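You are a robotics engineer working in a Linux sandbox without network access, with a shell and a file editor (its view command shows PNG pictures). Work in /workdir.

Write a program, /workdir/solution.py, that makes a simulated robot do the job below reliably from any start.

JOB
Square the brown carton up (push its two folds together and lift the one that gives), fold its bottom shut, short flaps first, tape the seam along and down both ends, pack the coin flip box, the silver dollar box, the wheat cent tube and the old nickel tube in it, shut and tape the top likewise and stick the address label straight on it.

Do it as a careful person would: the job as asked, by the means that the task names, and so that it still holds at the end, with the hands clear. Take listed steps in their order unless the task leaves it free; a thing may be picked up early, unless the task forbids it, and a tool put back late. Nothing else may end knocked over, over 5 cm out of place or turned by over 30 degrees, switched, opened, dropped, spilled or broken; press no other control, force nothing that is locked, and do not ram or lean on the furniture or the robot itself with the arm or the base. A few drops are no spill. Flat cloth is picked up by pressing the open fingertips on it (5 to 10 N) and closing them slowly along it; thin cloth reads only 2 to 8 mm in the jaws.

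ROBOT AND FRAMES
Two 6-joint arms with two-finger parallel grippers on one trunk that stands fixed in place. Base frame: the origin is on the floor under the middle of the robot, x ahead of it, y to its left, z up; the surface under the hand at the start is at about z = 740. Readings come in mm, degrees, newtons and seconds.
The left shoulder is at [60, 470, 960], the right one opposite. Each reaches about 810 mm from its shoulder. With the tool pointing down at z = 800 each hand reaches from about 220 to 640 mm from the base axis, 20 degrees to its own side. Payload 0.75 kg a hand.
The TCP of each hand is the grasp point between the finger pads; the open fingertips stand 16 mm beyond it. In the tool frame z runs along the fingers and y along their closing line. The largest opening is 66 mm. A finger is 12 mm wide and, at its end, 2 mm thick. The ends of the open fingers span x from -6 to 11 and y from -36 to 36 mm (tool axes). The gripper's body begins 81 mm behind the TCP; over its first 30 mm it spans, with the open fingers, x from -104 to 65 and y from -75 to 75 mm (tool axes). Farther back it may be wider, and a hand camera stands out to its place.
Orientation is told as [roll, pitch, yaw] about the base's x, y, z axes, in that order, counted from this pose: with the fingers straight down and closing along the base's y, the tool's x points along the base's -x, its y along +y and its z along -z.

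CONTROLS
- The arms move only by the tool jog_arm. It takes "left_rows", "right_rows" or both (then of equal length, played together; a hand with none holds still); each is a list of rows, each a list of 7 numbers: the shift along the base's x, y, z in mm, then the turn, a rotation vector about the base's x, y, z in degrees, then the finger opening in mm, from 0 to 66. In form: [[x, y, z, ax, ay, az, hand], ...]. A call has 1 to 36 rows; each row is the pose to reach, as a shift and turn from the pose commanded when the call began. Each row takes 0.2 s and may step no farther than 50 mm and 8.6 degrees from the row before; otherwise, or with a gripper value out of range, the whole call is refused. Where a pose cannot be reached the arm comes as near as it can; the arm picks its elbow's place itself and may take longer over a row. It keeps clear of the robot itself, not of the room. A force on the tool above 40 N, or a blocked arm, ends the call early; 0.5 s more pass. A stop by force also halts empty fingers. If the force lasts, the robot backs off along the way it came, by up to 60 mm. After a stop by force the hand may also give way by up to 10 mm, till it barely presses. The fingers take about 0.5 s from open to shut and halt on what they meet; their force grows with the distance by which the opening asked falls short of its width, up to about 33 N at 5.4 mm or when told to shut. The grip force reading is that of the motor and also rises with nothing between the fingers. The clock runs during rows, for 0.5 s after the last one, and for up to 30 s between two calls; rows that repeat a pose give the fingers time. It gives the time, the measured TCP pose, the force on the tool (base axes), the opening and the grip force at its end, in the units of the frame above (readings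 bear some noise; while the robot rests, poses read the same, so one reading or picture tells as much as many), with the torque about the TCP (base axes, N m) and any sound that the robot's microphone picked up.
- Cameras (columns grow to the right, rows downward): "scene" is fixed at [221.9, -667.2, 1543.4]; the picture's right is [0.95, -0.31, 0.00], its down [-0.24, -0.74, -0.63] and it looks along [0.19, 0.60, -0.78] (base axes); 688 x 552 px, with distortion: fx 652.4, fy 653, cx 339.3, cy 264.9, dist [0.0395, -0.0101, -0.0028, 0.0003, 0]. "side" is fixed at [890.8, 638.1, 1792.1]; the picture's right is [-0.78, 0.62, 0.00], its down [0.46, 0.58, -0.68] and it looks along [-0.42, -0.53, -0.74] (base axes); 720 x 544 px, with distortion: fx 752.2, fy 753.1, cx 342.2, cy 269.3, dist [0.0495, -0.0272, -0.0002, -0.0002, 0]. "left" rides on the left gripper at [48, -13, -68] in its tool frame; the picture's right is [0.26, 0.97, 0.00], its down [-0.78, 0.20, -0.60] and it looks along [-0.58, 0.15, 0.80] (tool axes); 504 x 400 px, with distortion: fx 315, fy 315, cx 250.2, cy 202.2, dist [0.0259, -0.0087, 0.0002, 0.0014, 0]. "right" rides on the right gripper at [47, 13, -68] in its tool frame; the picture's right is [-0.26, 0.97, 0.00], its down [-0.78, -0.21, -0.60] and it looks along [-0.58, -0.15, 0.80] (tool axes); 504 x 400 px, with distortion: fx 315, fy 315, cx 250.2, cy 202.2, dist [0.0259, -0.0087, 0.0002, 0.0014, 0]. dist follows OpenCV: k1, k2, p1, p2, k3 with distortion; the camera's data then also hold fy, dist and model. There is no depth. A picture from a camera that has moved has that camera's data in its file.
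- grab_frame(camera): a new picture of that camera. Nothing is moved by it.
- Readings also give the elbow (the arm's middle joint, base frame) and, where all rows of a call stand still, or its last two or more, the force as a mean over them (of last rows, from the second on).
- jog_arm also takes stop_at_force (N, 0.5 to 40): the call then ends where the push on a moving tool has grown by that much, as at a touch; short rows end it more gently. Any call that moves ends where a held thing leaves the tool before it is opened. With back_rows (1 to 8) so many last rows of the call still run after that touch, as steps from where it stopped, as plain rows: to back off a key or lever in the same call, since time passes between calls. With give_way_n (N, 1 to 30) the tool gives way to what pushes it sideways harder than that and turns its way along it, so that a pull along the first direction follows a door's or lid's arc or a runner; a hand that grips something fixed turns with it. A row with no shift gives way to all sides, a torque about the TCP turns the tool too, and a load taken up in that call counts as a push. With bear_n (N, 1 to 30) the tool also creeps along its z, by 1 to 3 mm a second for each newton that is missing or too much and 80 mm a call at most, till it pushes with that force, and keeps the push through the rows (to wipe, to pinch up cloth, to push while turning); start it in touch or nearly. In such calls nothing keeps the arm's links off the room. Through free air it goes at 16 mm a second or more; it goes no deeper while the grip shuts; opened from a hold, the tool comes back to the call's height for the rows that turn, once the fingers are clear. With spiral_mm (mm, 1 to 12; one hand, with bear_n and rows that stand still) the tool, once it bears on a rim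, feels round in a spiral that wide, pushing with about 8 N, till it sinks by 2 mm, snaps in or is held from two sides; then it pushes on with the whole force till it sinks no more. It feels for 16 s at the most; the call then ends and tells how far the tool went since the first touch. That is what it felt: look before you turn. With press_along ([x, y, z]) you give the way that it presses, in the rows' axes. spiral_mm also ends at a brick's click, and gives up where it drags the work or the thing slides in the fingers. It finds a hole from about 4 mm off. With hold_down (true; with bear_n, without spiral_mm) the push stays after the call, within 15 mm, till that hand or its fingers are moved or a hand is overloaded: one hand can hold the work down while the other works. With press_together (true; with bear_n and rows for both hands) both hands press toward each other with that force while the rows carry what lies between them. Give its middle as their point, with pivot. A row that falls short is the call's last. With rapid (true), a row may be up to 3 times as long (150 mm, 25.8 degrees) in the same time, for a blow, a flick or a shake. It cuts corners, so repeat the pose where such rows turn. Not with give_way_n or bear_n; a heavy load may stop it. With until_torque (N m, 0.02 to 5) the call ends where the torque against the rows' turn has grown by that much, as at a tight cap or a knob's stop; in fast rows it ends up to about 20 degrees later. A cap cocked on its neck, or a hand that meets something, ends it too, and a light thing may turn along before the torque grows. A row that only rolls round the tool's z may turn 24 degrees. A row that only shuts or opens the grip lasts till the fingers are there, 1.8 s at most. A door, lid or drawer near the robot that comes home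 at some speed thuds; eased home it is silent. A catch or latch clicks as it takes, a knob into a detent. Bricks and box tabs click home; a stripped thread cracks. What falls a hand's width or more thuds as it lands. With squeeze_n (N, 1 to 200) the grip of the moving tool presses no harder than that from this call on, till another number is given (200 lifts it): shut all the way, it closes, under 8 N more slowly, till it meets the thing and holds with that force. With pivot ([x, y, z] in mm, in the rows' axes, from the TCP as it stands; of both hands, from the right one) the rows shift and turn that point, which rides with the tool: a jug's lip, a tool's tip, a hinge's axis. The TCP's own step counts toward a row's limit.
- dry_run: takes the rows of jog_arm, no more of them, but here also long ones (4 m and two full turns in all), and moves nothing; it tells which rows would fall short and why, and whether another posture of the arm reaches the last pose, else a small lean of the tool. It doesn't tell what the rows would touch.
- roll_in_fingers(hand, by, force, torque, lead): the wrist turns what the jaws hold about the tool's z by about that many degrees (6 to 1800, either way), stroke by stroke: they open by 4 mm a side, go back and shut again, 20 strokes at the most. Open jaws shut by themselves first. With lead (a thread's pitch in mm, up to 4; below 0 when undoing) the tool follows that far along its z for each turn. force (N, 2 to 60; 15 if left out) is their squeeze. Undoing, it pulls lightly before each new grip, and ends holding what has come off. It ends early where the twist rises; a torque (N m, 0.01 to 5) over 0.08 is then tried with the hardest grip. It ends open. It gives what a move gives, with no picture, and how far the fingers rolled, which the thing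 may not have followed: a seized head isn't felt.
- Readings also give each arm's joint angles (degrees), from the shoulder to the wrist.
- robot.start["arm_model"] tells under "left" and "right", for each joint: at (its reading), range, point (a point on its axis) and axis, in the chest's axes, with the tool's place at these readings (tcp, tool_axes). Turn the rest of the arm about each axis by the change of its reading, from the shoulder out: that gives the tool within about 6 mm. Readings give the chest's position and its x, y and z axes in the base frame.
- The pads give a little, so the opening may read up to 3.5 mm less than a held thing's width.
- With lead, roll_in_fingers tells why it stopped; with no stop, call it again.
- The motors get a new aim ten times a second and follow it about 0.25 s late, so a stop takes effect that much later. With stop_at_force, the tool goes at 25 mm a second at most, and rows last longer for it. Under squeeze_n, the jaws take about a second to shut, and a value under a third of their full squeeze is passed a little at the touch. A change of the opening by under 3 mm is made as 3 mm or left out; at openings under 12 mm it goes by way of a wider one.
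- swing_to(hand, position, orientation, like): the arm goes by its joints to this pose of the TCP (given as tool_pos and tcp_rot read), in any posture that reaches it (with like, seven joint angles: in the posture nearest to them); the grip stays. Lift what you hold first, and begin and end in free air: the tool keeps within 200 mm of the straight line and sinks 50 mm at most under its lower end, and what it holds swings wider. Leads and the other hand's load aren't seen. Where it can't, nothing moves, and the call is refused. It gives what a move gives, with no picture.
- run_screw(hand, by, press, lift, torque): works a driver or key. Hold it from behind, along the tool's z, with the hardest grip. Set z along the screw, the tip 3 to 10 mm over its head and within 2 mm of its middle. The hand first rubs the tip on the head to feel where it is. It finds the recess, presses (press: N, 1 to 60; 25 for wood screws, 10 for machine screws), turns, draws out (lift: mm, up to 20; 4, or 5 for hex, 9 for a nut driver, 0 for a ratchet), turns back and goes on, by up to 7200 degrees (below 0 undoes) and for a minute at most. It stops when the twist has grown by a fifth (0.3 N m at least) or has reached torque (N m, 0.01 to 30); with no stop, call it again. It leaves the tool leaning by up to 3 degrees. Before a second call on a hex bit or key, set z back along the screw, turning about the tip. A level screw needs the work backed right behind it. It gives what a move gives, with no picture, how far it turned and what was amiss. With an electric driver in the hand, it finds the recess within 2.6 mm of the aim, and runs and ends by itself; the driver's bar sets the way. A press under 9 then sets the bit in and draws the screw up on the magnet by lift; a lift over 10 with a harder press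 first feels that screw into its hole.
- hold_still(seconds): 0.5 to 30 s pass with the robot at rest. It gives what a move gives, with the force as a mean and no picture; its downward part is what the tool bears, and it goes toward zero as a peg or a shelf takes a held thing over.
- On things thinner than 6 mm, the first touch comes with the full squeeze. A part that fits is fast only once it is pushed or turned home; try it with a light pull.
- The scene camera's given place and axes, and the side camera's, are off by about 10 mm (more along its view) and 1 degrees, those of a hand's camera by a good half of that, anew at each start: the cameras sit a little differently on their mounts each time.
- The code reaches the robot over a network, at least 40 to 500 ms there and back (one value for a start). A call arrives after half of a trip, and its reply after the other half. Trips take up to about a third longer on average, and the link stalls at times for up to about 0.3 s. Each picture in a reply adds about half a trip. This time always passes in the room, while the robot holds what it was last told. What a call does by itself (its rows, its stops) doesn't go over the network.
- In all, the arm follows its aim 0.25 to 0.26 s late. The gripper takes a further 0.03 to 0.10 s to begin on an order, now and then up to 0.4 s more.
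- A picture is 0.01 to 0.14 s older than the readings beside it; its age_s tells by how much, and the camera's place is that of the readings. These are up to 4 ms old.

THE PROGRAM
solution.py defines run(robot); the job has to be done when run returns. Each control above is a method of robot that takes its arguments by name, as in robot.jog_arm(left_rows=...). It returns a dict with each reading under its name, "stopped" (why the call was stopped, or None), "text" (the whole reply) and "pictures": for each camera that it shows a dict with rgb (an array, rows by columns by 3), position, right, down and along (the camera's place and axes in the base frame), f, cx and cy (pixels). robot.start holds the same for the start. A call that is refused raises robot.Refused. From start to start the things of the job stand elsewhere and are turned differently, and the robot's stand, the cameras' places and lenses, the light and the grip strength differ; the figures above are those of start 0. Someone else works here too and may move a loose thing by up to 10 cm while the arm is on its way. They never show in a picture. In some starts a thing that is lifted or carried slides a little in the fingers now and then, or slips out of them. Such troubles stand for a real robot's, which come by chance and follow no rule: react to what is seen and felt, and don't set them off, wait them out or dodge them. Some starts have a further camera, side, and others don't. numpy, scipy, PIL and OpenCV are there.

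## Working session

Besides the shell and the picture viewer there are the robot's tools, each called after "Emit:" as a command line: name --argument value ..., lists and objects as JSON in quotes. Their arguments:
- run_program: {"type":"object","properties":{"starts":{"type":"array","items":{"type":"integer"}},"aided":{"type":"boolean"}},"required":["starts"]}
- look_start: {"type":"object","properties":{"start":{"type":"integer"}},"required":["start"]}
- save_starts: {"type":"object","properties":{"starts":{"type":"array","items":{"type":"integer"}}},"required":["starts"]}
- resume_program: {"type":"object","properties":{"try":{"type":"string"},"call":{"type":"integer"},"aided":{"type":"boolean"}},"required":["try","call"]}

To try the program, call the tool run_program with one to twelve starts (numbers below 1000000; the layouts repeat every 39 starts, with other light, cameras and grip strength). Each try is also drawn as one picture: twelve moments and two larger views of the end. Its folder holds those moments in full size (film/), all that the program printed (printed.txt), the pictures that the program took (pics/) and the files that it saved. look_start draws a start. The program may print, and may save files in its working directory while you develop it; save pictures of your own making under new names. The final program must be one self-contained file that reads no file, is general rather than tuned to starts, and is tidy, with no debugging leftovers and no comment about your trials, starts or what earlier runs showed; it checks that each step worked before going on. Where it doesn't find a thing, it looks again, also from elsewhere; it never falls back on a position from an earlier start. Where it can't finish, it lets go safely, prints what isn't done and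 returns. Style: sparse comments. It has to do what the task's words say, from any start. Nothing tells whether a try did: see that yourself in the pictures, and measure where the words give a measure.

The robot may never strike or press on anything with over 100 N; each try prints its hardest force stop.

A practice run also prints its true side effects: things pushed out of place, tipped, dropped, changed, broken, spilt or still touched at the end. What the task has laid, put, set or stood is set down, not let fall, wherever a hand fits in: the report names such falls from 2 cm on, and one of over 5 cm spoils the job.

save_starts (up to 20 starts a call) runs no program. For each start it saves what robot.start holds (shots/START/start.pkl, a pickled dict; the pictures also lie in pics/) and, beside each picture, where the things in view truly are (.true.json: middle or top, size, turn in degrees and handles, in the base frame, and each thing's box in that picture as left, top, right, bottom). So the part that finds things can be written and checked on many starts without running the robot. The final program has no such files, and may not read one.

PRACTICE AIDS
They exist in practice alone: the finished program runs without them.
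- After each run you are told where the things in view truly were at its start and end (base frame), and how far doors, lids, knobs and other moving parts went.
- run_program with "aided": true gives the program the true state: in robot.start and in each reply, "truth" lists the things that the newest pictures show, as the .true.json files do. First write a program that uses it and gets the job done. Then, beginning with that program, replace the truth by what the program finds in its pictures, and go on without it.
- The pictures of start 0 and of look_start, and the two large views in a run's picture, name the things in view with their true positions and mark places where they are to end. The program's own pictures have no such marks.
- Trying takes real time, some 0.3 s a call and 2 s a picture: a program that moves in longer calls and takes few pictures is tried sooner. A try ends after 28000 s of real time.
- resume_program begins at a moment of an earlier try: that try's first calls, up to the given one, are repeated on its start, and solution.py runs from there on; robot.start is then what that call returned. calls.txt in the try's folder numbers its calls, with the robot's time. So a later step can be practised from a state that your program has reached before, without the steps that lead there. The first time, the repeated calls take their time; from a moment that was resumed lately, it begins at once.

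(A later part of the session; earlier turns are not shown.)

```bash
cd /workdir && cat src/e_plan.py; cat tools/brief.sh tools/full.sh tools/res.sh tools/final.py
```

```text
# ---------------------------------------------------------------- where to work

def strain(eases):
    """Cost of a choice, from how comfortable each of its parts is."""
    return sum((1 - ease) ** 2 + 3 * (ease < 0) for ease in eases)


def cheapest(choices, parts, bias=lambda choice: 0):
    """The choice of least strain and bias, and the ease of its tightest part."""
    best, least, tightest = None, np.inf, -1
    for choice in sorted(choices, key=bias):
        cost, eases = bias(choice), []
        if cost >= least:
            break
        for ease in parts(choice):
            eases.append(min(ease, 1))
            cost += strain(eases[-1:])
            if cost >= least:
                break
        else:
            best, least, tightest = choice, cost, min(eases)
    return best, tightest


def upright_flaps(place, height):
    return Box(np.r_[place[:3], 90, 0, 0, 0, 0], height)


def shut(box):
    return Box(np.r_[box.pose[:4], 90, 90, 90, 90], box.height)


def sheet_outline(pose):
    return level(pose, TABLE + 4) + outline((-185, 185), (-123, 123), 0, 30)[:, 0] @ about(2, pose[2]).T


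class Planner(Rig):
    """Knows where things are, and chooses where and how the arms can work among them."""

    def __init__(self, robot):
        super().__init__(robot)
        self.places = {}

    def put(self, name, pose):
        self.places[name] = pose
        foot, turn = level(pose, TABLE), about(2, pose[2])
        if name == 'leaflet':
            axes = turn @ about(1, 30)
            self.things[name] = [Block(foot + axes @ vec(70, 0, 140), axes, vec(70, 212, 170))]
        elif name in GOODS:
            self.things[name] = [block(level(pose, pose[3]), pose[2], pose[4:])]
        elif name in FOOTPRINTS:
            face = pose[3] if name == 'gun' else 1
            self.things[name] = [block(foot + turn @ vec(x, face * y, 0), pose[2], size) for x, y, size in FOOTPRINTS[name]]

    def footing(self, points):
        """How far points lie behind the table's front edge."""
        edge = self.places['table edge']
        return (points - level(edge)) @ heading(edge[2])

    def closing_eases(self, box):
        left, right = self.arms
        around = box.at(0, 0, TABLE + 4 - box.height) + outline((-113, 113), (-78, 78), 0, 40)[:, 0] @ about(2, box.azimuth).T
        yield self.gaps(around, ('table', 'carton')).min() / 25
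        yield min(self.footing(box.at(65, -75)) / 15, self.footing(box.at(110, -75)) / 50 + 1)
        pinch, bend, meet, _, press = near_flap_ways(box)
        yield self.ease(left, pinch + bend[-1:])
        pinch, bend = far_flap_ways(box)
        yield self.ease(left, pinch + bend[::5] + side_hold_ways(box, bend[-1], 70, 140)[::2])
        yield self.ease(right, meet[::2] + press[-1:])
        for flap in (box.left, box.right):
            pinch, bend = short_fold_ways(box, flap)
            yield self.ease(right, pinch + bend[4::6] + crease_ways(box, flap)[0][::3])
        yield self.taping_ease(box, DIPPED, 0)

    def taping_ease(self, box, grip, lean):
        runs = tape_ways(box, grip, lean)
        return self.ease(self.right, runs[0] + runs[2][::3] + runs[3][2:] + runs[4][:6] + runs[7], ('carton', 'gun'), held=gun_balls(grip))

    def taping(self, box, grip):
        """Runs of the gun, which leans a little where the arm cannot hold it upright."""
        lean, ease = cheapest(range(-12, 13, 2), lambda c: [self.taping_ease(box, grip, c)], lambda c: abs(c) / 12)
        if ease < 0:
            raise Failed('the tape gun cannot be led along the seam')
        return tape_ways(box, grip, lean)

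    def flipping_eases(self, box):
        swept = np.array([box.at(end, -215, TABLE + 50 - box.height) for end in (-110, 110)])
        yield self.gaps(swept, ('table', 'carton')).min() / 80 + 0.7
        yield self.footing(box.at(30, -85)) / 15
        for arm, ways in zip(self.arms, flip_ways(box)):
            yield self.ease(arm, ways[::3])

    def clasping(self, here, there):
        """For each arm the first of those ways, with the hand turned as far as it needs, and the rest of these."""
        def run(side, twist):
            return [touch(way.p + way.R @ TIP, about(2, twist) @ way.R, 0, way.push) for way in here[side][:5]] + there[side][5:]

        return {arm: run(side, cheapest(range(-40, 41, 10), lambda twist: [self.ease(arm, run(side, twist)[:6])],
                                        lambda twist: abs(twist) / 50)[0]) for side, arm in enumerate(self.arms)}

    def side_hold(self, box, hold):
        choice = cheapest(lattice((60, 72, 84), (140, 144, 148, 152)), lambda c: [self.ease(self.left, side_hold_ways(box, hold, *c))],
                          lambda c: c[0] / 200 + c[1] / 20)[0]
        return side_hold_ways(box, hold, *choice)

    def gun_ways(self, pose, carry, turn=0):
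        """The grasp on the gun, twisted a little where the wrist cannot roll far enough, and the ways up from it."""
        def ways(twist, back):
            return gun_lifting_ways(pose, carry, turn + twist, back)

        def parts(choice):
            grasp, lifting = ways(*choice)
            yield self.ease(self.right, [grasp, lifting[1], lifting[-1]], ignore=['gun'])

        return ways(*cheapest(lattice(range(-12, 13, 2), range(0, 121, 30)), parts, lambda c: abs(c[0]) / 14 + c[1] / 200)[0])

    def peeling(self):
        """How the left hand is twisted for taking the label."""
        def parts(twist):
            yield self.ease(self.left, sum(peeling_ways(self.places['feeder'], twist), []), ignore=('feeder', 'carton'))

        return cheapest(range(-48, 49, 6), parts, lambda twist: abs(twist) / 50)[0]

    def labelling(self, box, twist):
        return cheapest((40, 35, 45, 30, 50), lambda dip: [self.ease(self.left, labelling_ways(box, dip, twist))],
                        lambda dip: abs(dip - 40) / 200)

    def work_place(self):
        """Where the carton is to stand: x, y and the azimuth of its left end."""
        def parts(place):
            high, low = upright_flaps(place, UPSIDE_DOWN), upright_flaps(place, UPRIGHT)
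            yield from self.closing_eases(high)
            yield from self.flipping_eases(high)
            yield from self.closing_eases(low)
            yield self.labelling(low, twist)[1]
            self.things['carton'] = [low.block]
            for name in GOODS:
                if norm(self.places[name][:2] - low.at(110)[:2]) < 200:
                    yield max(self.grasp(arm, name, self.places[name])[1] for arm in self.arms)

        kept, twist = self.things['carton'], self.peeling()
        best = cheapest(lattice(range(368, 490, 15), range(-231, -70, 15), range(112, 139, 5)), parts,
                        lambda place: norm((place - vec(428, -156, 122)) / vec(300, 300, 60)))
        self.things['carton'] = kept
        return best

    def squaring(self, pose, leans=None):
        """How the left hand leans for squaring the flat carton where it lies, and the ease of that."""
        a = heading(pose[2])
        fold = level(pose, TABLE + 3) - 193 * a

        def parts(lean):
            for arm, ways in zip(self.arms, opening_ways(fold, fold + 228 * a, pose[2], lean)):
                ways = [shifted(ways[0], (6 - 8 * arm.side) * a)] + ways[3:7:3] + ways[9:14] + ways[-3:]
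                yield self.ease(arm, ways)
                yield self.ease(arm, ways[:-3], ignore=('carton', 'table'), fingers=True) + 0.25
                yield self.ease(arm, ways[-3:], ignore=('carton', 'table'), fingers=True) / 2 + 0.5

        return cheapest(leans or fold_leans(pose[2]), parts, lambda lean: abs(lean[0] - pose[2] - 12) / 100 + lean[1] / 100)

    def standing_up(self, pose, place):
        """How the right hand is turned for standing the carton up, and the ease of that."""
        def parts(twist):
            reach, carry = standing_ways(pose, upright_flaps(place, UPSIDE_DOWN), twist)
            yield self.ease(self.right, reach + carry)

        return cheapest(range(-30, 46, 15), parts, lambda twist: abs(twist) / 150)

    def squaring_place(self, pose, place):
        """Where to slide the flat carton so that both hands can square it and the right one can stand it up."""
        def parts(to):
            on_the_way = np.array([sheet_outline(pose + k * (to - pose)) for k in np.linspace(0, 1, 5)])
            free = self.gaps(on_the_way, ('table', 'carton')).min(1)
            if norm(to - pose):
                yield min(free[-1] / 20, free[-1] / 2, (free.min() - min(0, free[0]) + 3) / 10)
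            a, t = heading(to[2]), heading(to[2] + 90)
            yield min(self.footing(level(to) + end * a - 25 * t) for end in (-195, 195)) / 25
            yield self.squaring(to, leans)[1]
            yield self.standing_up(np.r_[(level(to) - 75 * a)[:2], to[2], 88], place)[1]

        leans, shifts = fold_leans(pose[2]), lattice(range(-165, 61, 15), range(-150, 181, 15), [0])
        return cheapest(pose + shifts, parts, lambda to: norm(to - pose) / 600 + 0.25 * (norm(to - pose) > 0))

    def grasp(self, arm, name, pose, tilt=None):
        """Azimuth and tilt for a grasp on a good, and its ease; the right hand leans as it must in the carton."""
        size, ignore = pose[4:], (name, 'table', 'board')
        tilts = [25] if arm is self.right else (0, 12, 24, 36) if tilt is None else [tilt]

        def parts(choice):
            way = good_grasp(pose, *choice)
            yield self.ease(arm, [way, shifted(way, 90 * Z), hovering(way)], ignore=[name])
            fingers = way.p + lattice([-4, 6], vec(-1, 1) * (way.width / 2 + 3), [14, -10]) @ way.R.T
            yield self.gaps(fingers, ignore).min() / 6

        turns = range(0, 360, 90 if abs(size[0] - size[1]) < 3 else 180)
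        return cheapest([(pose[2] + turn, tilt) for turn in turns for tilt in tilts], parts,
                        lambda choice: choice[1] / 150)

    def handover_place(self, name, tilt):
        """Where the left hand can set a good down for the right one."""
        board, size = self.places['board'], self.places[name][4:]

        def pose_at(spot):
            inside = (abs((level(spot) - level(board)) @ about(2, board[2]))[:2] < (110, 85)).all()
            return np.r_[spot, TABLE + 8 * inside, size]

        def parts(spot):
            pose = pose_at(spot)
            rim = level(pose, pose[3] + 5) + outline(size[0] * vec(-.5, .5), size[1] * vec(-.5, .5), 0, 20)[:, 0] @ about(2, pose[2]).T
            yield min(self.footing(rim).min() / 15, self.gaps(rim, ('table', 'board', name)).min() / 18)
            beyond = (abs((rim - level(board)) @ about(2, board[2]))[:, :2] - (110, 85)).max(1)
            yield 1 - beyond.max() / 10 if pose[3] > TABLE else beyond.min() / 12
            yield self.grasp(self.right, name, pose)[1]
            yield self.grasp(self.left, name, pose, tilt)[1]

        spot, ease = cheapest(lattice(range(240, 571, 15), range(-85, 200, 15), range(0, 121, 20)), parts,
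                              lambda spot: norm((spot - vec(320, 50, 66)) / vec(900, 900, 300)))
        return pose_at(spot), ease

    def fetching(self, name):
        """How the left hand leans if it is to fetch a good for the right one, else None; and the ease of fetching it."""
        def parts(tilt):
            yield self.grasp(self.left, name, self.places[name], tilt)[1]
            yield self.handover_place(name, tilt)[1]

        direct = None, self.grasp(self.right, name, self.places[name])[1]
        if direct[1] >= 0.5:
            return direct
        passed = cheapest((0, 12, 24, 36), parts, lambda tilt: tilt / 80)
        return direct if direct[1] >= max(passed[1], 0.05) else passed

    def packing(self):
        """For each good in turn: its place along the carton and what it lies on.

        The boxes come first, unless the tubes leave no room for passing them from hand to hand."""
        flip, dollar, wheat, nickel = GOODS
        ease, kept = self.fetching(flip)[1], self.things.pop(flip)
        roomy = ease > 0.45 and self.fetching(dollar)[1] > 0.45
        self.things[flip] = kept
        if roomy:
            return (flip, 43, None), (dollar, -43, None), (wheat, -43, dollar), (nickel, 43, flip)
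        return (nickel, -48, None), (wheat, 48, None), (flip, 0, None), (dollar, 0, flip)


FOOTPRINTS = {'gun': ((9, 0, (128, 24, 45)), (128, 24, (110, 72, 58)), (128, 24, (72, 110, 58)), (210, -15, (74, 62, 56))),
              'feeder': ((14, 0, (142, 120, 76)),), 'board': ((0, 0, (220, 170, 8)),),
              'carton': ((0, 0, (370, 246, 14)),)}
# brief.sh RUN: troubles, tapes and ends of each start
cd /workdir
for d in runs/$1_start*; do echo "=== $d"; grep -h "TROUBLE\|STOP\|TEXT\|EXC\|MISSED\|Error\|Failed\|label\|doubts\|heard\|tape \[" $d/out.txt | grep -v "left the tool" | awk '/tape \[/ && NF>9 {m=999; for(i=2;i<=NF;i++){x=$i; gsub(/[\[\]]/,"",x); if(x!="" && x+0<m) m=x+0}; printf " top min %d",m; next} /tape \[/ {printf "%s",$0; t++; if(t%2==0) print ""; next} {print}' | sed 's/ times .*//; s/heard//g; s/\[ *\([-0-9.]*\) *[-0-9.]* *\([-0-9.]*\) *\]   /(\1,\2)/g' | cut -c1-${2:-170}; done
cd /workdir; python3 tools/build.py
cat > solution.py <<X
import sys; sys.path.insert(0,'/workdir/dev')
from dev import *
def run(robot):
    j=Dev(robot); ${3:-pass}; j.go(${1:-0},${2:-99})
X
# res.sh run state first last [python]
cd /workdir; python3 tools/build.py
cat > solution.py <<X
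import sys; sys.path.insert(0,'/workdir/dev')
from dev import *
def run(robot):
    j=resume(robot,'$1','$2'); ${5:-pass}; j.go($3,$4)
X
"""writes the self-contained solution.py"""
import re,glob,ast
src='\n\n'.join(open(f).read() for f in sorted(glob.glob('/workdir/src/[a-z]_*.py')))
lines=[l for l in src.split('\n') if not re.match(r'\s*say\(',l) and l.strip()!='z0 = right.tip[2]']
src='\n'.join(lines)
src=re.sub(r'except Failed as trouble:\n(\s+)(?!job\.)',r'except Failed:\n\1',src)
ast.parse(src); assert 'say(' not in src
open('/workdir/solution.py','w').write(src); print(len(lines),'lines')
```

```bash
cd /workdir && cat src/d_ways.py
```

```text
# ---------------------------------------------------------------- the hands' ways

class Flap:
    """A flap of the standing carton; its angle is 0 when it stands up and 90 when it is shut."""

    def __init__(self, hinge, inward, angle):
        self.hinge, self.inward, self.angle = hinge, inward, angle

    def out(self, angle):
        return Z * cos(angle) + self.inward * sin(angle)

    def back(self, angle, radius):
        return self.hinge + radius * self.out(angle) - 1.75 * self.out(angle + 90)


class Box:
    """The standing carton: x, y, azimuth of its left end, shear, and the left, right, near and far flap's angles."""

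    def __init__(self, pose, height):
        self.pose, self.height = np.array(pose, float), height
        x, y, self.azimuth, self.shear = pose[:4]
        self.rim = vec(x, y, height)
        self.along, self.across = heading(self.azimuth), heading(self.azimuth - 90)
        end, side = heading(self.azimuth + 90 - self.shear), 75 * heading(self.azimuth - self.shear)
        self.left = Flap(self.rim + 110 * self.along - 4 * Z, -end, pose[4])
        self.right = Flap(self.rim - 110 * self.along - 4 * Z, end, pose[5])
        self.near = Flap(self.rim - side, self.across, pose[6])
        self.far = Flap(self.rim + side, -self.across, pose[7])

    def at(self, along, across=0, up=0):
        return self.rim + along * self.along + across * self.across + up * Z

    def sheared(self, shear):
        """The carton with another shear and its near wall where it is."""
        return Box(np.r_[(self.near.hinge + 75 * heading(self.azimuth - shear))[:2], self.azimuth, shear, self.pose[4:]], self.height)

    @property
    def block(self):
        top = self.height + 3 + 75 * max(0, cos(self.pose[4:]).max())
        return block(level(self.rim, TABLE), self.azimuth, (226, 156, top - TABLE))


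def looking(arm, target, distance, azimuth, dip):
    """Where the hand's camera sees a point beyond its fingertips."""
    R = leaning(azimuth, 68 - dip)
    return Way(target - R @ (distance * vec(-.38, .1 * arm.side, .92) + vec(47.5, -13 * arm.side, -68)), R)


def dragging_ways(point, shift, facing, force):
    return [touch(point + by, leaning(facing, 10), OPEN, push) for by, push in (
        (90 * Z, NONE), (8 * Z, NONE), (NONE, -force * Z), (shift + 4 * unit(shift), force * (0.4 * unit(shift) - Z)),
        (shift, NONE), (shift + 90 * Z, NONE))]


def fold_leans(azimuth):
    """Leans of the left hand on the table that bring a corner of its fingertips level with the middle of the fold.

    Their flat ends stand across the fold, since they would jam in it lengthwise."""
    def misfit(lean):
        corners = lattice((-6, 6), (-2, 2), [0]) @ leaning(*lean).T
        return abs(corners[np.argmax(corners @ heading(azimuth)), 2] - corners[:, 2].min() - 3.6)

    leans = [min(((azimuth + turn, tilt, turn + back + askew) for askew in range(-48, 49, 3)), key=misfit)
             for back, most in ((0, 30), (-180, 45)) for turn in range(0, most + 1, 15) for tilt in (18, 24, 30, 36)]
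    return [lean for lean in leans if misfit(lean) < 0.4]


def opening_ways(left_fold, crease, azimuth, lean):
    """Left and right ways that raise the right fold about the crease under it, and bend the carton past square."""
    a = heading(azimuth)

    def ray(angle):
        return a * cos(angle) + Z * sin(angle)

    def right(angle, push):
        return touch(crease + 150 * ray(angle), leaning(azimuth + 180, 20 - angle / 3.5), 0, push)

    def left(point, tilt, push):
        R = leaning(lean[0], max(tilt, lean[1]), lean[2])
        return touch(point, R, 0, push, leading_tip(R))

    ways = [(left(left_fold, 0, 0.75 * force * a - 8 * Z), right(angle, -force * a))
            for angle, force in ((2, 10), (10, 22), (18, 22), (30, 12), (45, 4), (55, 3))]
    for lift, angle, tilt in ((0, 55, 18), (6, 58, 22), (13, 62, 27), (18, 72, 35), (20, 80, 42), (20, 88, 48),
                              (35, 88, 51), (54, 88, 53), (35, 88, 50), (20, 86, 48), (10, 82, 42), (2, 78, 38)):
        fold = left_fold + 220 * (a - ray(-lift))
        together = 2.5 * unit(crease + 150 * ray(angle) - fold)
        ways.append((left(fold, tilt, together + 0.4 * Z), right(angle, -together)))
    for by_left, by_right in ((3 * Z - 15 * a, 15 * Z + 10 * a), (90 * Z - 40 * a, 50 * Z + 30 * a)):
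        ways.append((shifted(ways[17][0], by_left, push=NONE), shifted(ways[17][1], by_right, push=NONE)))
    return [list(run) for run in zip(*ways)]


def standing_ways(pose, box, twist):
    """Ways to pinch the lying carton by its uppermost bottom flap, and to stand it on its top flaps at a place."""
    x, y, azimuth, shear = pose
    t = heading(azimuth + 90)
    R = pointing(heading(azimuth + 90 + twist), -Z)
    p = vec(x, y, TABLE + 2) + 150 * (heading(azimuth) * cos(shear) + Z * sin(shear)) - 100 * t
    before = Way(p - 25 * R[:, 2] - 22 * t + 7 * Z, turned(-25 * heading(azimuth + twist)) @ R, 44)
    reach = [shifted(before, 70 * Z), before, Way(p, R, 44)]
    end = box.near.hinge + 52 * Z
    spin = (box.azimuth - azimuth) % 360 - 360
    middle = end + 30 * t + 85 * Z

    def carried(point, pitch, turn):
        return Way(point, about(2, turn) @ turned(-pitch * heading(azimuth)) @ R, 0, 0.9 * Z)

    carry = [carried(p + 55 * Z + k * (middle - p - 55 * Z) + 48 * sin(180 * k) * Z, 90 * k, 0) for k in np.linspace(0, 1, 7)]
    carry += [carried(0.5 * (middle + end) + 42 * Z, 90, spin / 2), carried(end + 75 * Z, 90, spin)]
    return reach, carry + [carried(end + 25 * Z, 90, spin), carried(end, 90, spin)._replace(push=NONE)]


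def short_fold_ways(box, flap):
    """Ways to pinch a short flap, and to bend it in, first pinched and then under one fingertip.

    The pushes point down, so that the light carton is pressed on the table and not shoved along it."""
    side, aside = np.sign(flap.inward @ box.along), 15 * box.across

    def axes(angle):
        return pointing(-flap.out(angle), side * flap.out(angle + 90))

    def push(angle):
        return 9.5 * (0.15 * cos(angle) * flap.inward - Z) / (sin(angle) + 0.15 * cos(angle) ** 2)

    def pinched(angle, radius, width, force=NONE):
        return Way(flap.hinge + aside + radius * flap.out(angle), axes(angle), width, force)

    def pressed(angle, tilt, width, lean=0):
        R = turned(-lean * box.along) @ axes(tilt)
        return touch(flap.back(angle, 44) + aside, R, width, push(angle), tip=vec(0, -side * width / 2, 16))

    start = min(flap.angle, 41)
    bend = [pinched(a, 60, 0, -3 * Z + (push(45) + 3 * Z) * np.clip((a - 25) / 20, 0, 1))
            for a in np.linspace(start, 45, int((45 - start) / 4) + 2)[1:]]
    bend += [pressed(*row) for row in ((47, 43, 13), (49, 41, 16), (51, 39, 20), (54, 34, 25), (57, 29, 30),
                                       (60, 24, 35), (63, 19, 40), (68, 15, 44), (73, 11, 44, 2), (78, 7, 44, 4),
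                                       (83, 3, 44, 6), (88, 0, 44, 8))]
    bend += [pressed(a, 0, 44, 10) for a in (93, 99, 104, 110, 115, 115)]
    away = pressed(90, 0, 44, 10)._replace(push=NONE)
    return [pinched(start, 110, 48), pinched(start, 60, 48)], bend + [away, shifted(away, 85 * Z)]


def crease_ways(box, flap):
    """Ways to straddle a short wall, to squeeze its flap against it so that the crease sets, and to let go."""
    R = turned(-10 * box.along) @ pointing(-Z, flap.inward * np.sign(flap.inward @ box.along))

    def at(inward, up, width, force=0):
        return Way(flap.hinge + 15 * box.across + inward * flap.inward + up * Z - 16 * R[:, 2], R, width, -force * Z)

    return ([at(10, 100, 60), at(10, 25, 60), at(10, -5, 60, 3), at(10, -28, 60, 6)],
            [at(8, -28, width, 6) for width in (50, 40, 32, 26, 20)], [at(8, -28, 50, 4), at(8, 0, 50), at(8, 94, 50)])


def corner(box, flap, angle, width=0, push=NONE, back=0):
    """The left hand at the left corner of a long flap."""
    tilt = 50 if box.height > UPRIGHT else 40
    z = -box.along * sin(tilt) - flap.out(angle) * cos(tilt)
    return Way(flap.hinge + 77 * box.along + 61 * flap.out(angle) - back * z,
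               pointing(z, np.cross(box.along, flap.out(angle))), width, push)


def near_flap_ways(box):
    """The left hand bends the near flap half way, and the right one takes over and presses it shut."""
    flap, R = box.near, leaning(box.azimuth - 90, 20)

    def pressed(angle, share=1):
        return touch(flap.back(angle, 50) - 45 * box.along, R, 0, -share * 8 / sin(angle) * Z)

    start = min(flap.angle, 45)
    return ([corner(box, flap, start, 36, back=back) for back in (80, 0)],
            [corner(box, flap, a, 0, -5 * Z) for a in np.linspace(start, 50, int((50 - start) / 5) + 2)[1:]],
            [shifted(pressed(50, 0), 90 * Z), pressed(40, 0), pressed(50, 0.5), pressed(52)],
            [corner(box, flap, 50, 25, back=back) for back in (0, 0, 0, 70)], [pressed(a) for a in range(55, 91, 5)])


def far_flap_ways(box):
    """The left hand bends the far flap shut and ends with a fingertip on each side of the seam."""
    flap = box.far

    def pressed(angle, tilt, width):
        level_hand = corner(box, flap, 0)
        tip = level_hand.p + level_hand.R @ vec(7, 0, 16) - flap.hinge
        R = corner(box, flap, tilt).R
        side = np.sign(R[:, 1] @ flap.out(tilt + 90))
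        return touch(flap.back(angle, tip[2]) + (tip @ box.along) * box.along, R, width,
                     -400 / tip[2] / sin(angle) * Z, tip=vec(7, -side * width / 2, 16))

    start = min(flap.angle, 50)
    bend = [corner(box, flap, a, 0, -3 * Z + (pressed(55, 55, 0).push + 3 * Z) * np.clip((a - 35) / 20, 0, 1))
            for a in np.linspace(start, 55, int((55 - start) / 5) + 2)[1:]]
    bend += [pressed(55 + i, 55 - 5 * i, max(13, 6 + 6 * i)) for i in range(1, 8)]
    bend += [pressed(65 + 5 * i, max(0, 15 - 4 * i), 50) for i in range(6)]
    return [corner(box, flap, start, 36, back=back) for back in (80, 0)], bend + [bend[-1]._replace(push=-18 * Z)]


def side_hold_ways(box, hold, along, turn):
    """The left hand goes from the seam to the far flap, out of the roller's way."""
    R = leaning(box.azimuth + turn, 55 if box.height > UPRIGHT else 42)
    on = touch(box.at(along, 60, 2), R, 13, tip=vec(7, 0, 16))
    return [hold._replace(push=NONE), Way(hold.p + 25 * Z + 15 * box.along, R=hold.R, width=30),
            shifted(on, 35 * Z + 20 * box.along), shifted(on, 10 * Z), on._replace(push=-18 * Z)]


GUN_WEIGHT = 3.8 * Z
GUN_DIP = 46  # held level, the gun would sag by an amount that depends on the grip
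DIPPED = gun_grip(vec(0, GUN_DIP))
# By the face that is up: where on its handle the gun is held, how it dips, the grip, a posture to pass through, and
# the hand's turn for laying it down. Overturned, it hangs loosely from the handle's end and swings through.
Carry = namedtuple('Carry', 'along dip squeeze posture turn')
CARRIES = {1: Carry(0, GUN_DIP, 200, vec(-15, -4, 105, 0, 79, 0), 0), -1: Carry(-68, 87, 11, vec(-5, 0, 92, 0, 118, 0), 180)}


def gun_lifting_ways(pose, carry, twist, back):
    """The grasp, and ways on which the gun is drawn back and then, with its nose on the table, swivels in the rising fingers."""
    along, a = GUN_GRIP.p[0] + carry.along, heading(pose[2])
    grasp = Way(level(pose, 769) + along * a, about(2, pose[2] + twist) @ GUN_GRIP.R, 50)
    nose = vec(245 - along, 0, -27)
    arc = nose - about(1, np.linspace(0, carry.dip - 3, carry.dip // 9)) @ nose - back * X
    return grasp, [shifted(grasp, x * a + z * Z, width=0, push=0.7 * GUN_WEIGHT) for x, _, z in [NONE, *arc, arc[-1] + 60 * Z]]


def gun_balls(grip):
    points = np.vstack([circle(vec(128, 24, 0), 28, 6)[:, 0], [(185, 0, 0), (222, -22, 0), (-35, 0, 0)]])
    return np.c_[(points - grip.p) @ grip.R, [32] * 6 + [28, 28, 20]]


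def tape_ways(box, grip, lean=0):
    """Runs of the gun: to the right end, on it, up on the seam, along it, on to the left end, down it, the cut, away."""
    def roller(along, up, angle, ahead=0, below=0):
        u = box.along * cos(angle) + Z * sin(angle)
        G = np.stack([u, np.cross(u, box.across), -box.across], 1) @ about(1, lean)
        lever, force = G @ (ROLLER - grip.p), ahead * box.along - below * Z
        torque = np.cross(lever, force) + np.cross(G @ (vec(100, 18, 0) - grip.p), GUN_WEIGHT)
        return Way(box.at(along, 0, up + 2) - lever, G @ grip.R, 0, np.r_[force + GUN_WEIGHT, torque])

    return [[roller(*row) for row in run] for run in (
        ((-170, 55, -55), (-155, -35, -45)),
        ((-126, -35, -45), (-123, -35, -45, 7)),
        ((-123, -35, -45, 7), (-123, -35, -45, 7), (-123, -15, -45, 7), (-123, 5, -45, 7, -1), (-123, 15, -45, 3, -2),
         (-119, 24, -52), (-105, 24, -66), (-105, 12, -66), (-105, 11, -66, 0, 6)),
        ((-105, 11, -66, 0, 6), (-60, 11, -68, 1, 6), (20, 11, -70, 1, 6)),
        ((60, 11, -85, 1, 6), (100, 11, -105, 1, 6), (108, 12, -110, 1, 5), (118, 16, -115, 0, 2), (132, 12, -130),
         (132, 0, -153), (122, -1, -153), (115, 2, -153, -6)),
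        ((115, 2, -153, -6), (115, 2, -153, -6), (115, -28, -153, -6)),
        ((115, -38, -150, -6), (115, -38, -146, -6), (117, -38, -127, -4.5), (140, -38, -125)),
        ((170, -38, -130), (190, 10, -120), (160, 90, -100), (-60, 90, -70)))]


def clasping_ways(box, path):
    """Left and right ways with the fingertips at the end walls: across, above the table, force and gap for each."""
    def tip(end, R, across, up, force=13, gap=0):
        return touch(box.at(end * (112 + gap), across, TABLE + up - box.height), R, 0,
                     -end * force * box.along + 0.45 * Z * (force > 0))

    x, z = path[0][:2]
    a, b = path[-1][:2]
    path = [(x, z + 125, 0, 40), (x, z, 0, 30), (x, z, 0, 0), path[0], *path, (a, b, 0, 0), (a, b, 0, 30), (a, b + 125, 0, 50)]
    return [[tip(end, leaning(box.azimuth + turn, 60), *row) for row in path] for end, turn in ((1, 150), (-1, -35))]


def sliding_ways(box):
    return clasping_ways(box, [(0, box.height - TABLE - 20, 9)] * 3)


def flip_ways(box, quarters=0):
    """Clasped off its middle, the carton swings over as it is lifted, and is rolled on about the edge that it lands on."""
    _, x, z = about(0, -90 * quarters) @ vec(0, -35, 9) + (86, 76)[quarters % 2] * Z
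    landing = [(137 * sin(a) - 85, 137 * cos(a) - 3, min(13, 17 - a / 7)) for a in range(-5, 56, 5)]
    return clasping_ways(box, [(x, z), (-10, 140), (-10, 190), (-90, 190), *landing, (34, 74, 8)])


def good_grasp(pose, azimuth, tilt):
    """A grasp on a good (x, y, azimuth, height, size), the fingers leaning along it with their tips past its middle."""
    R, size = leaning(azimuth, tilt), pose[4:]
    tips = vec(pose[0], pose[1], pose[3] + max(size[2] - 22 + tilt / 4, 7)) + size[0] * tilt / 160 * heading(azimuth)
    return touch(tips, R, min(OPEN, size[1] + 18), tip=vec(0, 0, 16))


def hovering(grasp):
    """A pose above a grasp from which the hand's camera sees the good."""
    return shifted(grasp, 100 * (Z - level(grasp.R[:, 2])))


def packing_way(box, size, along, base):
    """The right hand with a good at its place in the carton, leaning so that it fits between the flaps."""
    R = turned(along / 4 * box.across) @ leaning(box.azimuth - 90, 25)
    tips = box.at(along, 40, TABLE + 6 + base + max(size[2] - 16, 7) + abs(along) / 7 - box.height)
    return touch(tips, R, 0, Z, tip=vec(0, 0, 16))


LABEL_ACROSS = -24


def label_way(point, azimuth, dip, twist, width):
    """The left hand with its jaws above and below the edge of the label, twisted about their closing line."""
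    R = pointing(heading(azimuth) * cos(dip) - Z * sin(dip), Z) @ about(1, twist)
    return touch(point, R, width, tip=vec(1, 0, 0))


def peeling_ways(feeder, twist):
    """Runs of the left hand: to the feeder, round the label's free end, shut on it, and up with it."""
    return [[label_way(level(feeder, TABLE + 75 + up) + (inward - 57) * heading(feeder[2]), feeder[2], 30, twist, width)
             for inward, up, width in run] for run in (((-55, 70, 36),), ((-44, 8, 36), (3, 6, 36)), ((3, 10, 20), (3, 14, 0)),
                                                       ((3, 33, 0), (3, 78, 0), (-34, 138, 0)))]


def labelling_ways(box, dip, twist):
    """The label hangs from the left hand, meets the carton with its free end, and is laid down from there."""
    return [label_way(box.at(along - 57, LABEL_ACROSS, up + 2), box.azimuth + 180, dip, twist, width) for along, up, width in (
        (75, 125, 0), (75, 86, 0), (90, 66, 0), (100, 45, 0), (105, 25, 0), (105, 25, 14), (130, 30, 14), (170, 80, 14))]


def dab_ways(box, along, across, force=8):
    on = touch(box.at(along, across, 2), leaning(box.azimuth - 90, 20), 0)
    return [shifted(on, 15 * Z), on, on._replace(push=-force * Z)]
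```

```bash
cd /workdir && sh tools/brief.sh 113 150 | cut -c1-150 | head -150
```

```text
=== runs/113_start148
   1 0 (1.6,-2.7) 2 0 (-3.1,-2.8) 6 0 (4.7,-0.4) 11 0 (4.1,-4.3) 12 0 (-1.,-0.4) 13 1 [ 0.5 -1.3  1.3] #212 gun [ 365.2 -572.2    8.5    1. ] m42 err 
  tape [14. 14. 13. 16.] top min 83  tape [68. 66. 65. 65.]
#281 TEXT right hand out of reach, approached as far as the arm can: row 1 (row 1: the arm can't take that pose from this posture; short by 0.0 mm and
  TROUBLE pack_good the load has slipped out of the fingers
  TROUBLE shut_long_flaps the flap is not between the fingers
  TROUBLE shut_long_flaps the flap is not between the fingers
#635 STOP stopped in row 6 (right hand): the force on the tool passed its limit at 44 N (the readings are from after the stop); the commanded pose is 
  TROUBLE shut_long_flaps stopped in row 6 (right hand): the force on the tool passed its limit at 44 N (the readings are from after the stop); the co
    raise Failed(stopped or 'the arm fell short of its way')
sol.Failed: stopped in row 6 (right hand): the force on the tool passed its limit at 44 N (the readings are from after the stop); the commanded pose i
doubts []
=== runs/113_start149
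  TROUBLE go_on the carton does not stay square
   1 0 (-0.2,-2.9) 3 0 (-3.7,-2.1) 7 0 (3.9,-0.4) 12 0 (4.3,-5.1) 13 0 (-0.5,-1.5) 14 1 [ 1.3 -0.5  0.8] #272 gun [ 376.5 -625.2    7.9    1. ] m41 er
  tape [16. 18. 16. 16.] top min 82  tape [67. 65. 63. 65.]
  TROUBLE shut_long_flaps the flap is not between the fingers
  TROUBLE shut_long_flaps the left arm cannot follow that line
  TROUBLE shut_long_flaps the left arm cannot follow that line
  TROUBLE shut_long_flaps the left arm cannot follow that line
    raise Failed(f'the {arm.name} arm cannot follow that line')
sol.Failed: the left arm cannot follow that line
doubts []
=== runs/113_start150
   1 0 (0.5,-2.1) 2 0 (-7.5,-4.3) 6 0 (4.1,0.8) 11 0 (4.7,-4.1) 12 0 (-0.1,-0.) 13 1 [ 0.4 -1.1  2.9] #209 gun [ 393.5 -572.4   21.4    1. ] m30 err [
  tape [46. 45. 44. 40.] top min 80  tape [95. 97. 93. 94.]
  TROUBLE shut_long_flaps the flap is not between the fingers
  TROUBLE shut_long_flaps the flap is not between the fingers
#607 STOP stopped in row 7 (right hand): the force on the tool passed its limit at 42 N (the readings are from after the stop); the commanded pose is 
  TROUBLE shut_long_flaps stopped in row 7 (right hand): the force on the tool passed its limit at 42 N (the readings are from after the stop); the co
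    raise Failed(stopped or 'the arm fell short of its way')
sol.Failed: stopped in row 7 (right hand): the force on the tool passed its limit at 42 N (the readings are from after the stop); the commanded pose i
doubts []
=== runs/113_start151
   1 0 (3.1,-2.8) 3 0 (2.,-0.8) 7 0 (3.6,-1.1) 12 0 (-2.2,-4.8) 13 0 (-0.2,-2.1) 13 1 [ 2.7 -1.6  2.4] #230 gun [ 391.9 -470.3   14.6    1. ] m37 err 
  tape [79. 28. 19. 19.] top min 84  tape [75. 73. 70. 70.]
    raise Failed(stopped or 'the arm fell short of its way')
doubts []
=== runs/113_start152
   1 0 (-0.2,-4.4) 3 0 (-0.1,-2.) 7 0 (4.9,-0.4) 12 0 (3.,-5.3) 13 0 (-1.1,-2.3) 13 1 [-1.5  0.4  1. ] #204 gun [ 391.9 -490.8   20.9    1. ] m43 err 
  tape [16. 13. 20. 15.] top min 82  tape [67. 66. 66. 67.]
  TROUBLE pack_good the coin flip box is not between the fingers
  TROUBLE pack_good the coin flip box has been moved
  TROUBLE pack_good the coin flip box is not between the fingers
  TROUBLE pack_good the coin flip box is not between the fingers
  TROUBLE pack_good the coin flip box is not between the fingers
  TROUBLE pack_good the coin flip box is not between the fingers
  TROUBLE pack_good the coin flip box is not between the fingers
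    raise Failed(f'the {name} is not between the fingers')
sol.Failed: the coin flip box is not between the fingers
doubts []
=== runs/113_start153
   1 0 (-1.3,-3.) 3 0 (-3.4,0.1) 7 0 (4.8,0.3) 12 0 (3.1,-5.8) 13 0 (-0.4,-2.1) 13 1 [ 1.7 -0.8 -0.6] #235 gun [ 418.5 -512.5   11.7    1. ] m39 err [
  tape [38. 33. 30. 31.] top min 82  tape [69. 66. 64. 59.]
  grip l 27.4 33.1N #340 wheat cent tube [319.4  61.1  79.8 742.6  85.   28.   28. ] m9 err [-1.6 -5.9 -1.2  2.6] MISSED
  TROUBLE pack_good the wheat cent tube has been moved
#364 wheat cent tube [315.7  74.7  81.4 735.3  85.   28.   28. ] m9 err [-5.3  7.7  0.4 -4.7] MISSED
  TROUBLE pack_good the wheat cent tube has been moved
#388 wheat cent tube [316.4  78.2  82.1 733.8  85.   28.   28. ] m11 err [-4.6 11.2  1.1 -6.2] MISSED
  TROUBLE pack_good the wheat cent tube has been moved
#412 wheat cent tube [315.6  70.4  81.  733.4  85.   28.   28. ] m12 err [-5.4  3.4  0.  -6.6] MISSED
  TROUBLE pack_good the wheat cent tube has been moved
#436 wheat cent tube [316.6  80.4  81.6 733.8  85.   28.   28. ] m10 err [-4.4 13.4  0.6 -6.2] MISSED
  TROUBLE pack_good the wheat cent tube has been moved
#460 wheat cent tube [317.2  80.3  81.  733.1  85.   28.   28. ] m10 err [-3.8 13.3  0.  -6.9] MISSED
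  TROUBLE pack_good the wheat cent tube has been moved
#484 wheat cent tube [316.   76.1  81.6 734.1  85.   28.   28. ] m10 err [-5.   9.1  0.6 -5.9] MISSED
  TROUBLE pack_good the wheat cent tube has been moved
    raise Failed(f'the {name} has been moved')
sol.Failed: the wheat cent tube has been moved
doubts []
=== runs/113_start154
   1 0 (-0.7,-3.9) 3 0 (-7.4,-2.) 6 0 (4.9,1.2) 11 0 (2.8,-4.3) 12 0 (-1.1,-0.7) 12 1 [ 1.5 -1.   1.3] #222 gun [ 370.4 -532.2    8.9    1. ] m44 err 
  tape [16. 15. 15. 15.] top min 78  tape [61. 58. 57. 59.]
  TROUBLE pack_good the coin flip box is not between the fingers
  TROUBLE pack_good the load has slipped out of the fingers
#384 wheat cent tube [385.9 198.7 341.8 746.6  85.   28.   28. ] m30 err [ 38.9  96.7 -30.2   6.6] MISSED
  TROUBLE pack_good the load has slipped out of the fingers
  TROUBLE shut_long_flaps the flap is not between the fingers
  TROUBLE shut_long_flaps the flap is not between the fingers
  TROUBLE shut_long_flaps the flap is not between the fingers
  TROUBLE shut_long_flaps the flap is not between the fingers
    raise Failed('the flap is not between the fingers')
sol.Failed: the flap is not between the fingers
doubts []
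=== runs/113_start157
  TROUBLE shut_short_flaps the left arm cannot reach that far
  TROUBLE shut_short_flaps the left arm cannot reach that far
  TROUBLE shut_short_flaps the left arm cannot reach that far
  TROUBLE shut_short_flaps the left arm cannot reach that far
    raise Failed(f'the {arm.name} arm cannot reach that far')
sol.Failed: the left arm cannot reach that far
doubts []
=== runs/113_start161
   1 0 (0.4,-2.9) 3 0 (1.9,-1.6) 7 0 (3.9,-1.3) 12 0 (2.7,-5.4) 13 0 (-0.3,-1.7) 13 1 [ 2.3 -0.  -0. ] #211 gun [ 396.4 -480.3  -14.1    1. ] m39 err 
  tape [23. 21. 27. 22.] top min 84  tape [99. 97. 96. 95.]
#241 STOP stopped in row 9 (left hand): the force on the tool passed its limit at 40 N (the readings are from after the stop); the commanded pose is n
  TROUBLE pack_good stopped in row 9 (left hand): the force on the tool passed its limit at 40 N (the readings are from after the stop); the commanded
  TROUBLE shut_long_flaps the flap is not between the fingers
  TROUBLE shut_long_flaps the flap is not between the fingers
    raise Failed('the flap is not between the fingers')
sol.Failed: the flap is not between the fingers
doubts []
```

```bash
cd /workdir && cat tools/sub.py && diff /tmp/src_bak9/e_plan.py src/e_plan.py; diff /tmp/src_bak9/g_job.py src/g_job.py | head -150; grep -n "GOODS =" -A6 src/c_fit.py
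```

```text
def sub(f,*pairs):
    f='/workdir/'+f; s=open(f).read()
    for a,b in zip(pairs[::2],pairs[1::2]):
        assert s.count(a)==1,(f,a,s.count(a)); s=s.replace(a,b)
    open(f,'w').write(s)
def cut(f,a,b,new):
    """replaces from the start of a up to the start of b"""
    f='/workdir/'+f; s=open(f).read(); assert s.count(a)==1,(f,a,s.count(a)); i=s.index(a); j=s.index(b,i+1) if b else len(s)
    open(f,'w').write(s[:i]+new+s[j:])
53c53,54
<             self.things[name] = [block(foot + turn @ vec(x, y, 0), pose[2], size) for x, y, size in FOOTPRINTS[name]]
---
>             face = pose[3] if name == 'gun' else 1
>             self.things[name] = [block(foot + turn @ vec(x, face * y, 0), pose[2], size) for x, y, size in FOOTPRINTS[name]]
106c107
<     def gun_ways(self, pose):
---
>     def gun_ways(self, pose, carry, turn=0):
109c110
<             return gun_grasp(pose, twist), gun_lifting_ways(gun_grasp(pose, twist), back)
---
>             return gun_lifting_ways(pose, carry, turn + twist, back)
115c116
<         return ways(*cheapest(lattice(range(-12, 13, 2), (0, 30, 60, 90)), parts, lambda c: abs(c[0]) / 14 + c[1] / 200)[0])
---
>         return ways(*cheapest(lattice(range(-12, 13, 2), range(0, 121, 30)), parts, lambda c: abs(c[0]) / 14 + c[1] / 200)[0])
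184c185
<     def grasp(self, arm, name, pose, tilts=None):
---
>     def grasp(self, arm, name, pose, tilt=None):
187c188
<         tilts = tilts or ((0, 12, 24, 36) if arm is self.left else (25,))
---
>         tilts = [25] if arm is self.right else (0, 12, 24, 36) if tilt is None else [tilt]
214c215
<             yield self.grasp(self.left, name, pose, [tilt])[1]
---
>             yield self.grasp(self.left, name, pose, tilt)[1]
216c217
<         spot, ease = cheapest(lattice(range(240, 520, 20), range(-80, 200, 20), range(20, 121, 20)), parts,
---
>         spot, ease = cheapest(lattice(range(240, 571, 15), range(-85, 200, 15), range(0, 121, 20)), parts,
218a220,243
> 
>     def fetching(self, name):
>         """How the left hand leans if it is to fetch a good for the right one, else None; and the ease of fetching it."""
>         def parts(tilt):
>             yield self.grasp(self.left, name, self.places[name], tilt)[1]
>             yield self.handover_place(name, tilt)[1]
> 
>         direct = None, self.grasp(self.right, name, self.places[name])[1]
>         if direct[1] >= 0.5:
>             return direct
>         passed = cheapest((0, 12, 24, 36), parts, lambda tilt: tilt / 80)
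>         return direct if direct[1] >= max(passed[1], 0.05) else passed
> 
>     def packing(self):
>         """For each good in turn: its place along the carton and what it lies on.
> 
>         The boxes come first, unless the tubes leave no room for passing them from hand to hand."""
>         flip, dollar, wheat, nickel = GOODS
>         ease, kept = self.fetching(flip)[1], self.things.pop(flip)
>         roomy = ease > 0.45 and self.fetching(dollar)[1] > 0.45
>         self.things[flip] = kept
>         if roomy:
>             return (flip, 43, None), (dollar, -43, None), (wheat, -43, dollar), (nickel, 43, flip)
>         return (nickel, -48, None), (wheat, 48, None), (flip, 0, None), (dollar, 0, flip)
292,294c292,296
<         right = self.right
<         self.approach(right, shifted(self.gun_ways(self.places['gun'])[0], 130 * Z))
<         if not self.still_there('gun', right):
---
>         right, face = self.right, self.places['gun'][3]
>         carry = CARRIES[face]
>         self.approach(right, shifted(self.gun_ways(self.places['gun'], carry)[0], 130 * Z))
>         moved = not self.still_there('gun', right)
>         if self.gun_home is None or moved and 'gun' not in self.fallen:
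295a298
>         if moved:
297,299c300
<         if self.gun_home is None:
<             self.gun_home = self.places['gun']
<         way, lifting = self.gun_ways(self.places['gun'])
---
>         way, lifting = self.gun_ways(self.places['gun'], carry)
305c306
<         self.hold(right, 'gun', way, gun_balls(DIPPED), GUN_WEIGHT)
---
>         self.hold(right, 'gun', way, gun_balls(gun_grip(vec(carry.along, carry.dip))) * (1, face, 1, 1), GUN_WEIGHT)
307c308
<         self.grip(right, 0, squeeze_n=200)
---
>         self.grip(right, 0, squeeze_n=carry.squeeze)
309c310
<         self.travel(right, GUN_READY)
---
>         self.travel(right, carry.posture)
312,313c313,315
<         right, (way, lifting) = self.right, self.gun_ways(self.gun_home)
<         self.travel(right, GUN_READY)
---
>         right, carry = self.right, CARRIES[self.places['gun'][3]]
>         way, lifting = self.gun_ways(self.gun_home, carry, carry.turn)
>         self.travel(right, carry.posture)
318c320
<         self.move(right, way, way, way, shifted(way, 130 * Z), rest=2)
---
>         self.move(right, way, way, way, shifted(way, 130 * Z), rest=2, squeeze_n=200)
324c326,327
<             self.places['gun'] = np.r_[right.pose[0][:2], home[2]]
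---
>             self.fallen.add('gun')
>             self.places['gun'] = np.r_[right.pose[0][:2], home[2:]]
331,332c334,336
<             if norm(off[:2]) < 25 and abs(wrap(off[2])) < 18:
<                 return
---
>             if norm(off[:2]) < 25 and abs(wrap(off[2])) < 18 and not off[3]:
>                 return self.fallen.discard('gun')
>             self.fallen.add('gun')
365c369
<         if 'gun' not in self.things:
---
>         if 'gun' not in self.things or self.places['gun'][3] < 0:
386c390
<         self.attempt(self.put_gun_back, arms=[right])
---
>         self.attempt(self.put_gun_back, tries=5, arms=[right])
421,422c425,426
<     def take_good(self, arm, name):
<         choice = self.grasp(arm, name, self.places[name])[0]
---
>     def take_good(self, arm, name, tilt=None):
>         choice = self.grasp(arm, name, self.places[name], tilt)[0]
440c444
<     def hand_over(self, name):
---
>     def hand_over(self, name, tilt):
444c448
<             self.take_good(left, name)
---
>             self.take_good(left, name, tilt)
447c451
<         self.set_down(left, pose, good_grasp(pose, *self.grasp(left, name, pose, [tilt])[0]))
---
>         self.set_down(left, pose, good_grasp(pose, *self.grasp(left, name, pose, tilt)[0]))
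485,486c489,490
<                 eases = [self.grasp(arm, name, self.places[name])[1] for arm in self.arms]
<                 if len(left.held) or eases[1] < np.clip(eases[0], 0.05, 0.5):
---
>                 tilt = self.fetching(name)[0]
>                 if len(left.held) or tilt is not None:
488c492
<                     self.hand_over(name)
---
>                     self.hand_over(name, tilt)
507,510c511,512
<         tubes, flip_box, dollar_box = list(GOODS)[:2], 'coin flip box', 'silver dollar box'
<         for name, along in zip(tubes + [flip_box], (-48, 48, 0)):
<             self.attempt(self.pack_good, name, along, 0, tries=7, then=self.make_ready)
<         self.attempt(self.pack_good, dollar_box, 0, self.places[flip_box][6], tries=7, then=self.make_ready)
---
>         for name, along, under in self.packing():
>             self.attempt(self.pack_good, name, along, self.places[under][6] if under else 0, tries=7, then=self.make_ready)
271:GOODS = {'coin flip box': ('yellow', (70, 54, 40)), 'silver dollar box': ('purple', (54, 54, 26)),
272-         'wheat cent tube': ('red', (85, 28, 28)), 'old nickel tube': ('blue', (85, 28, 28))}
```

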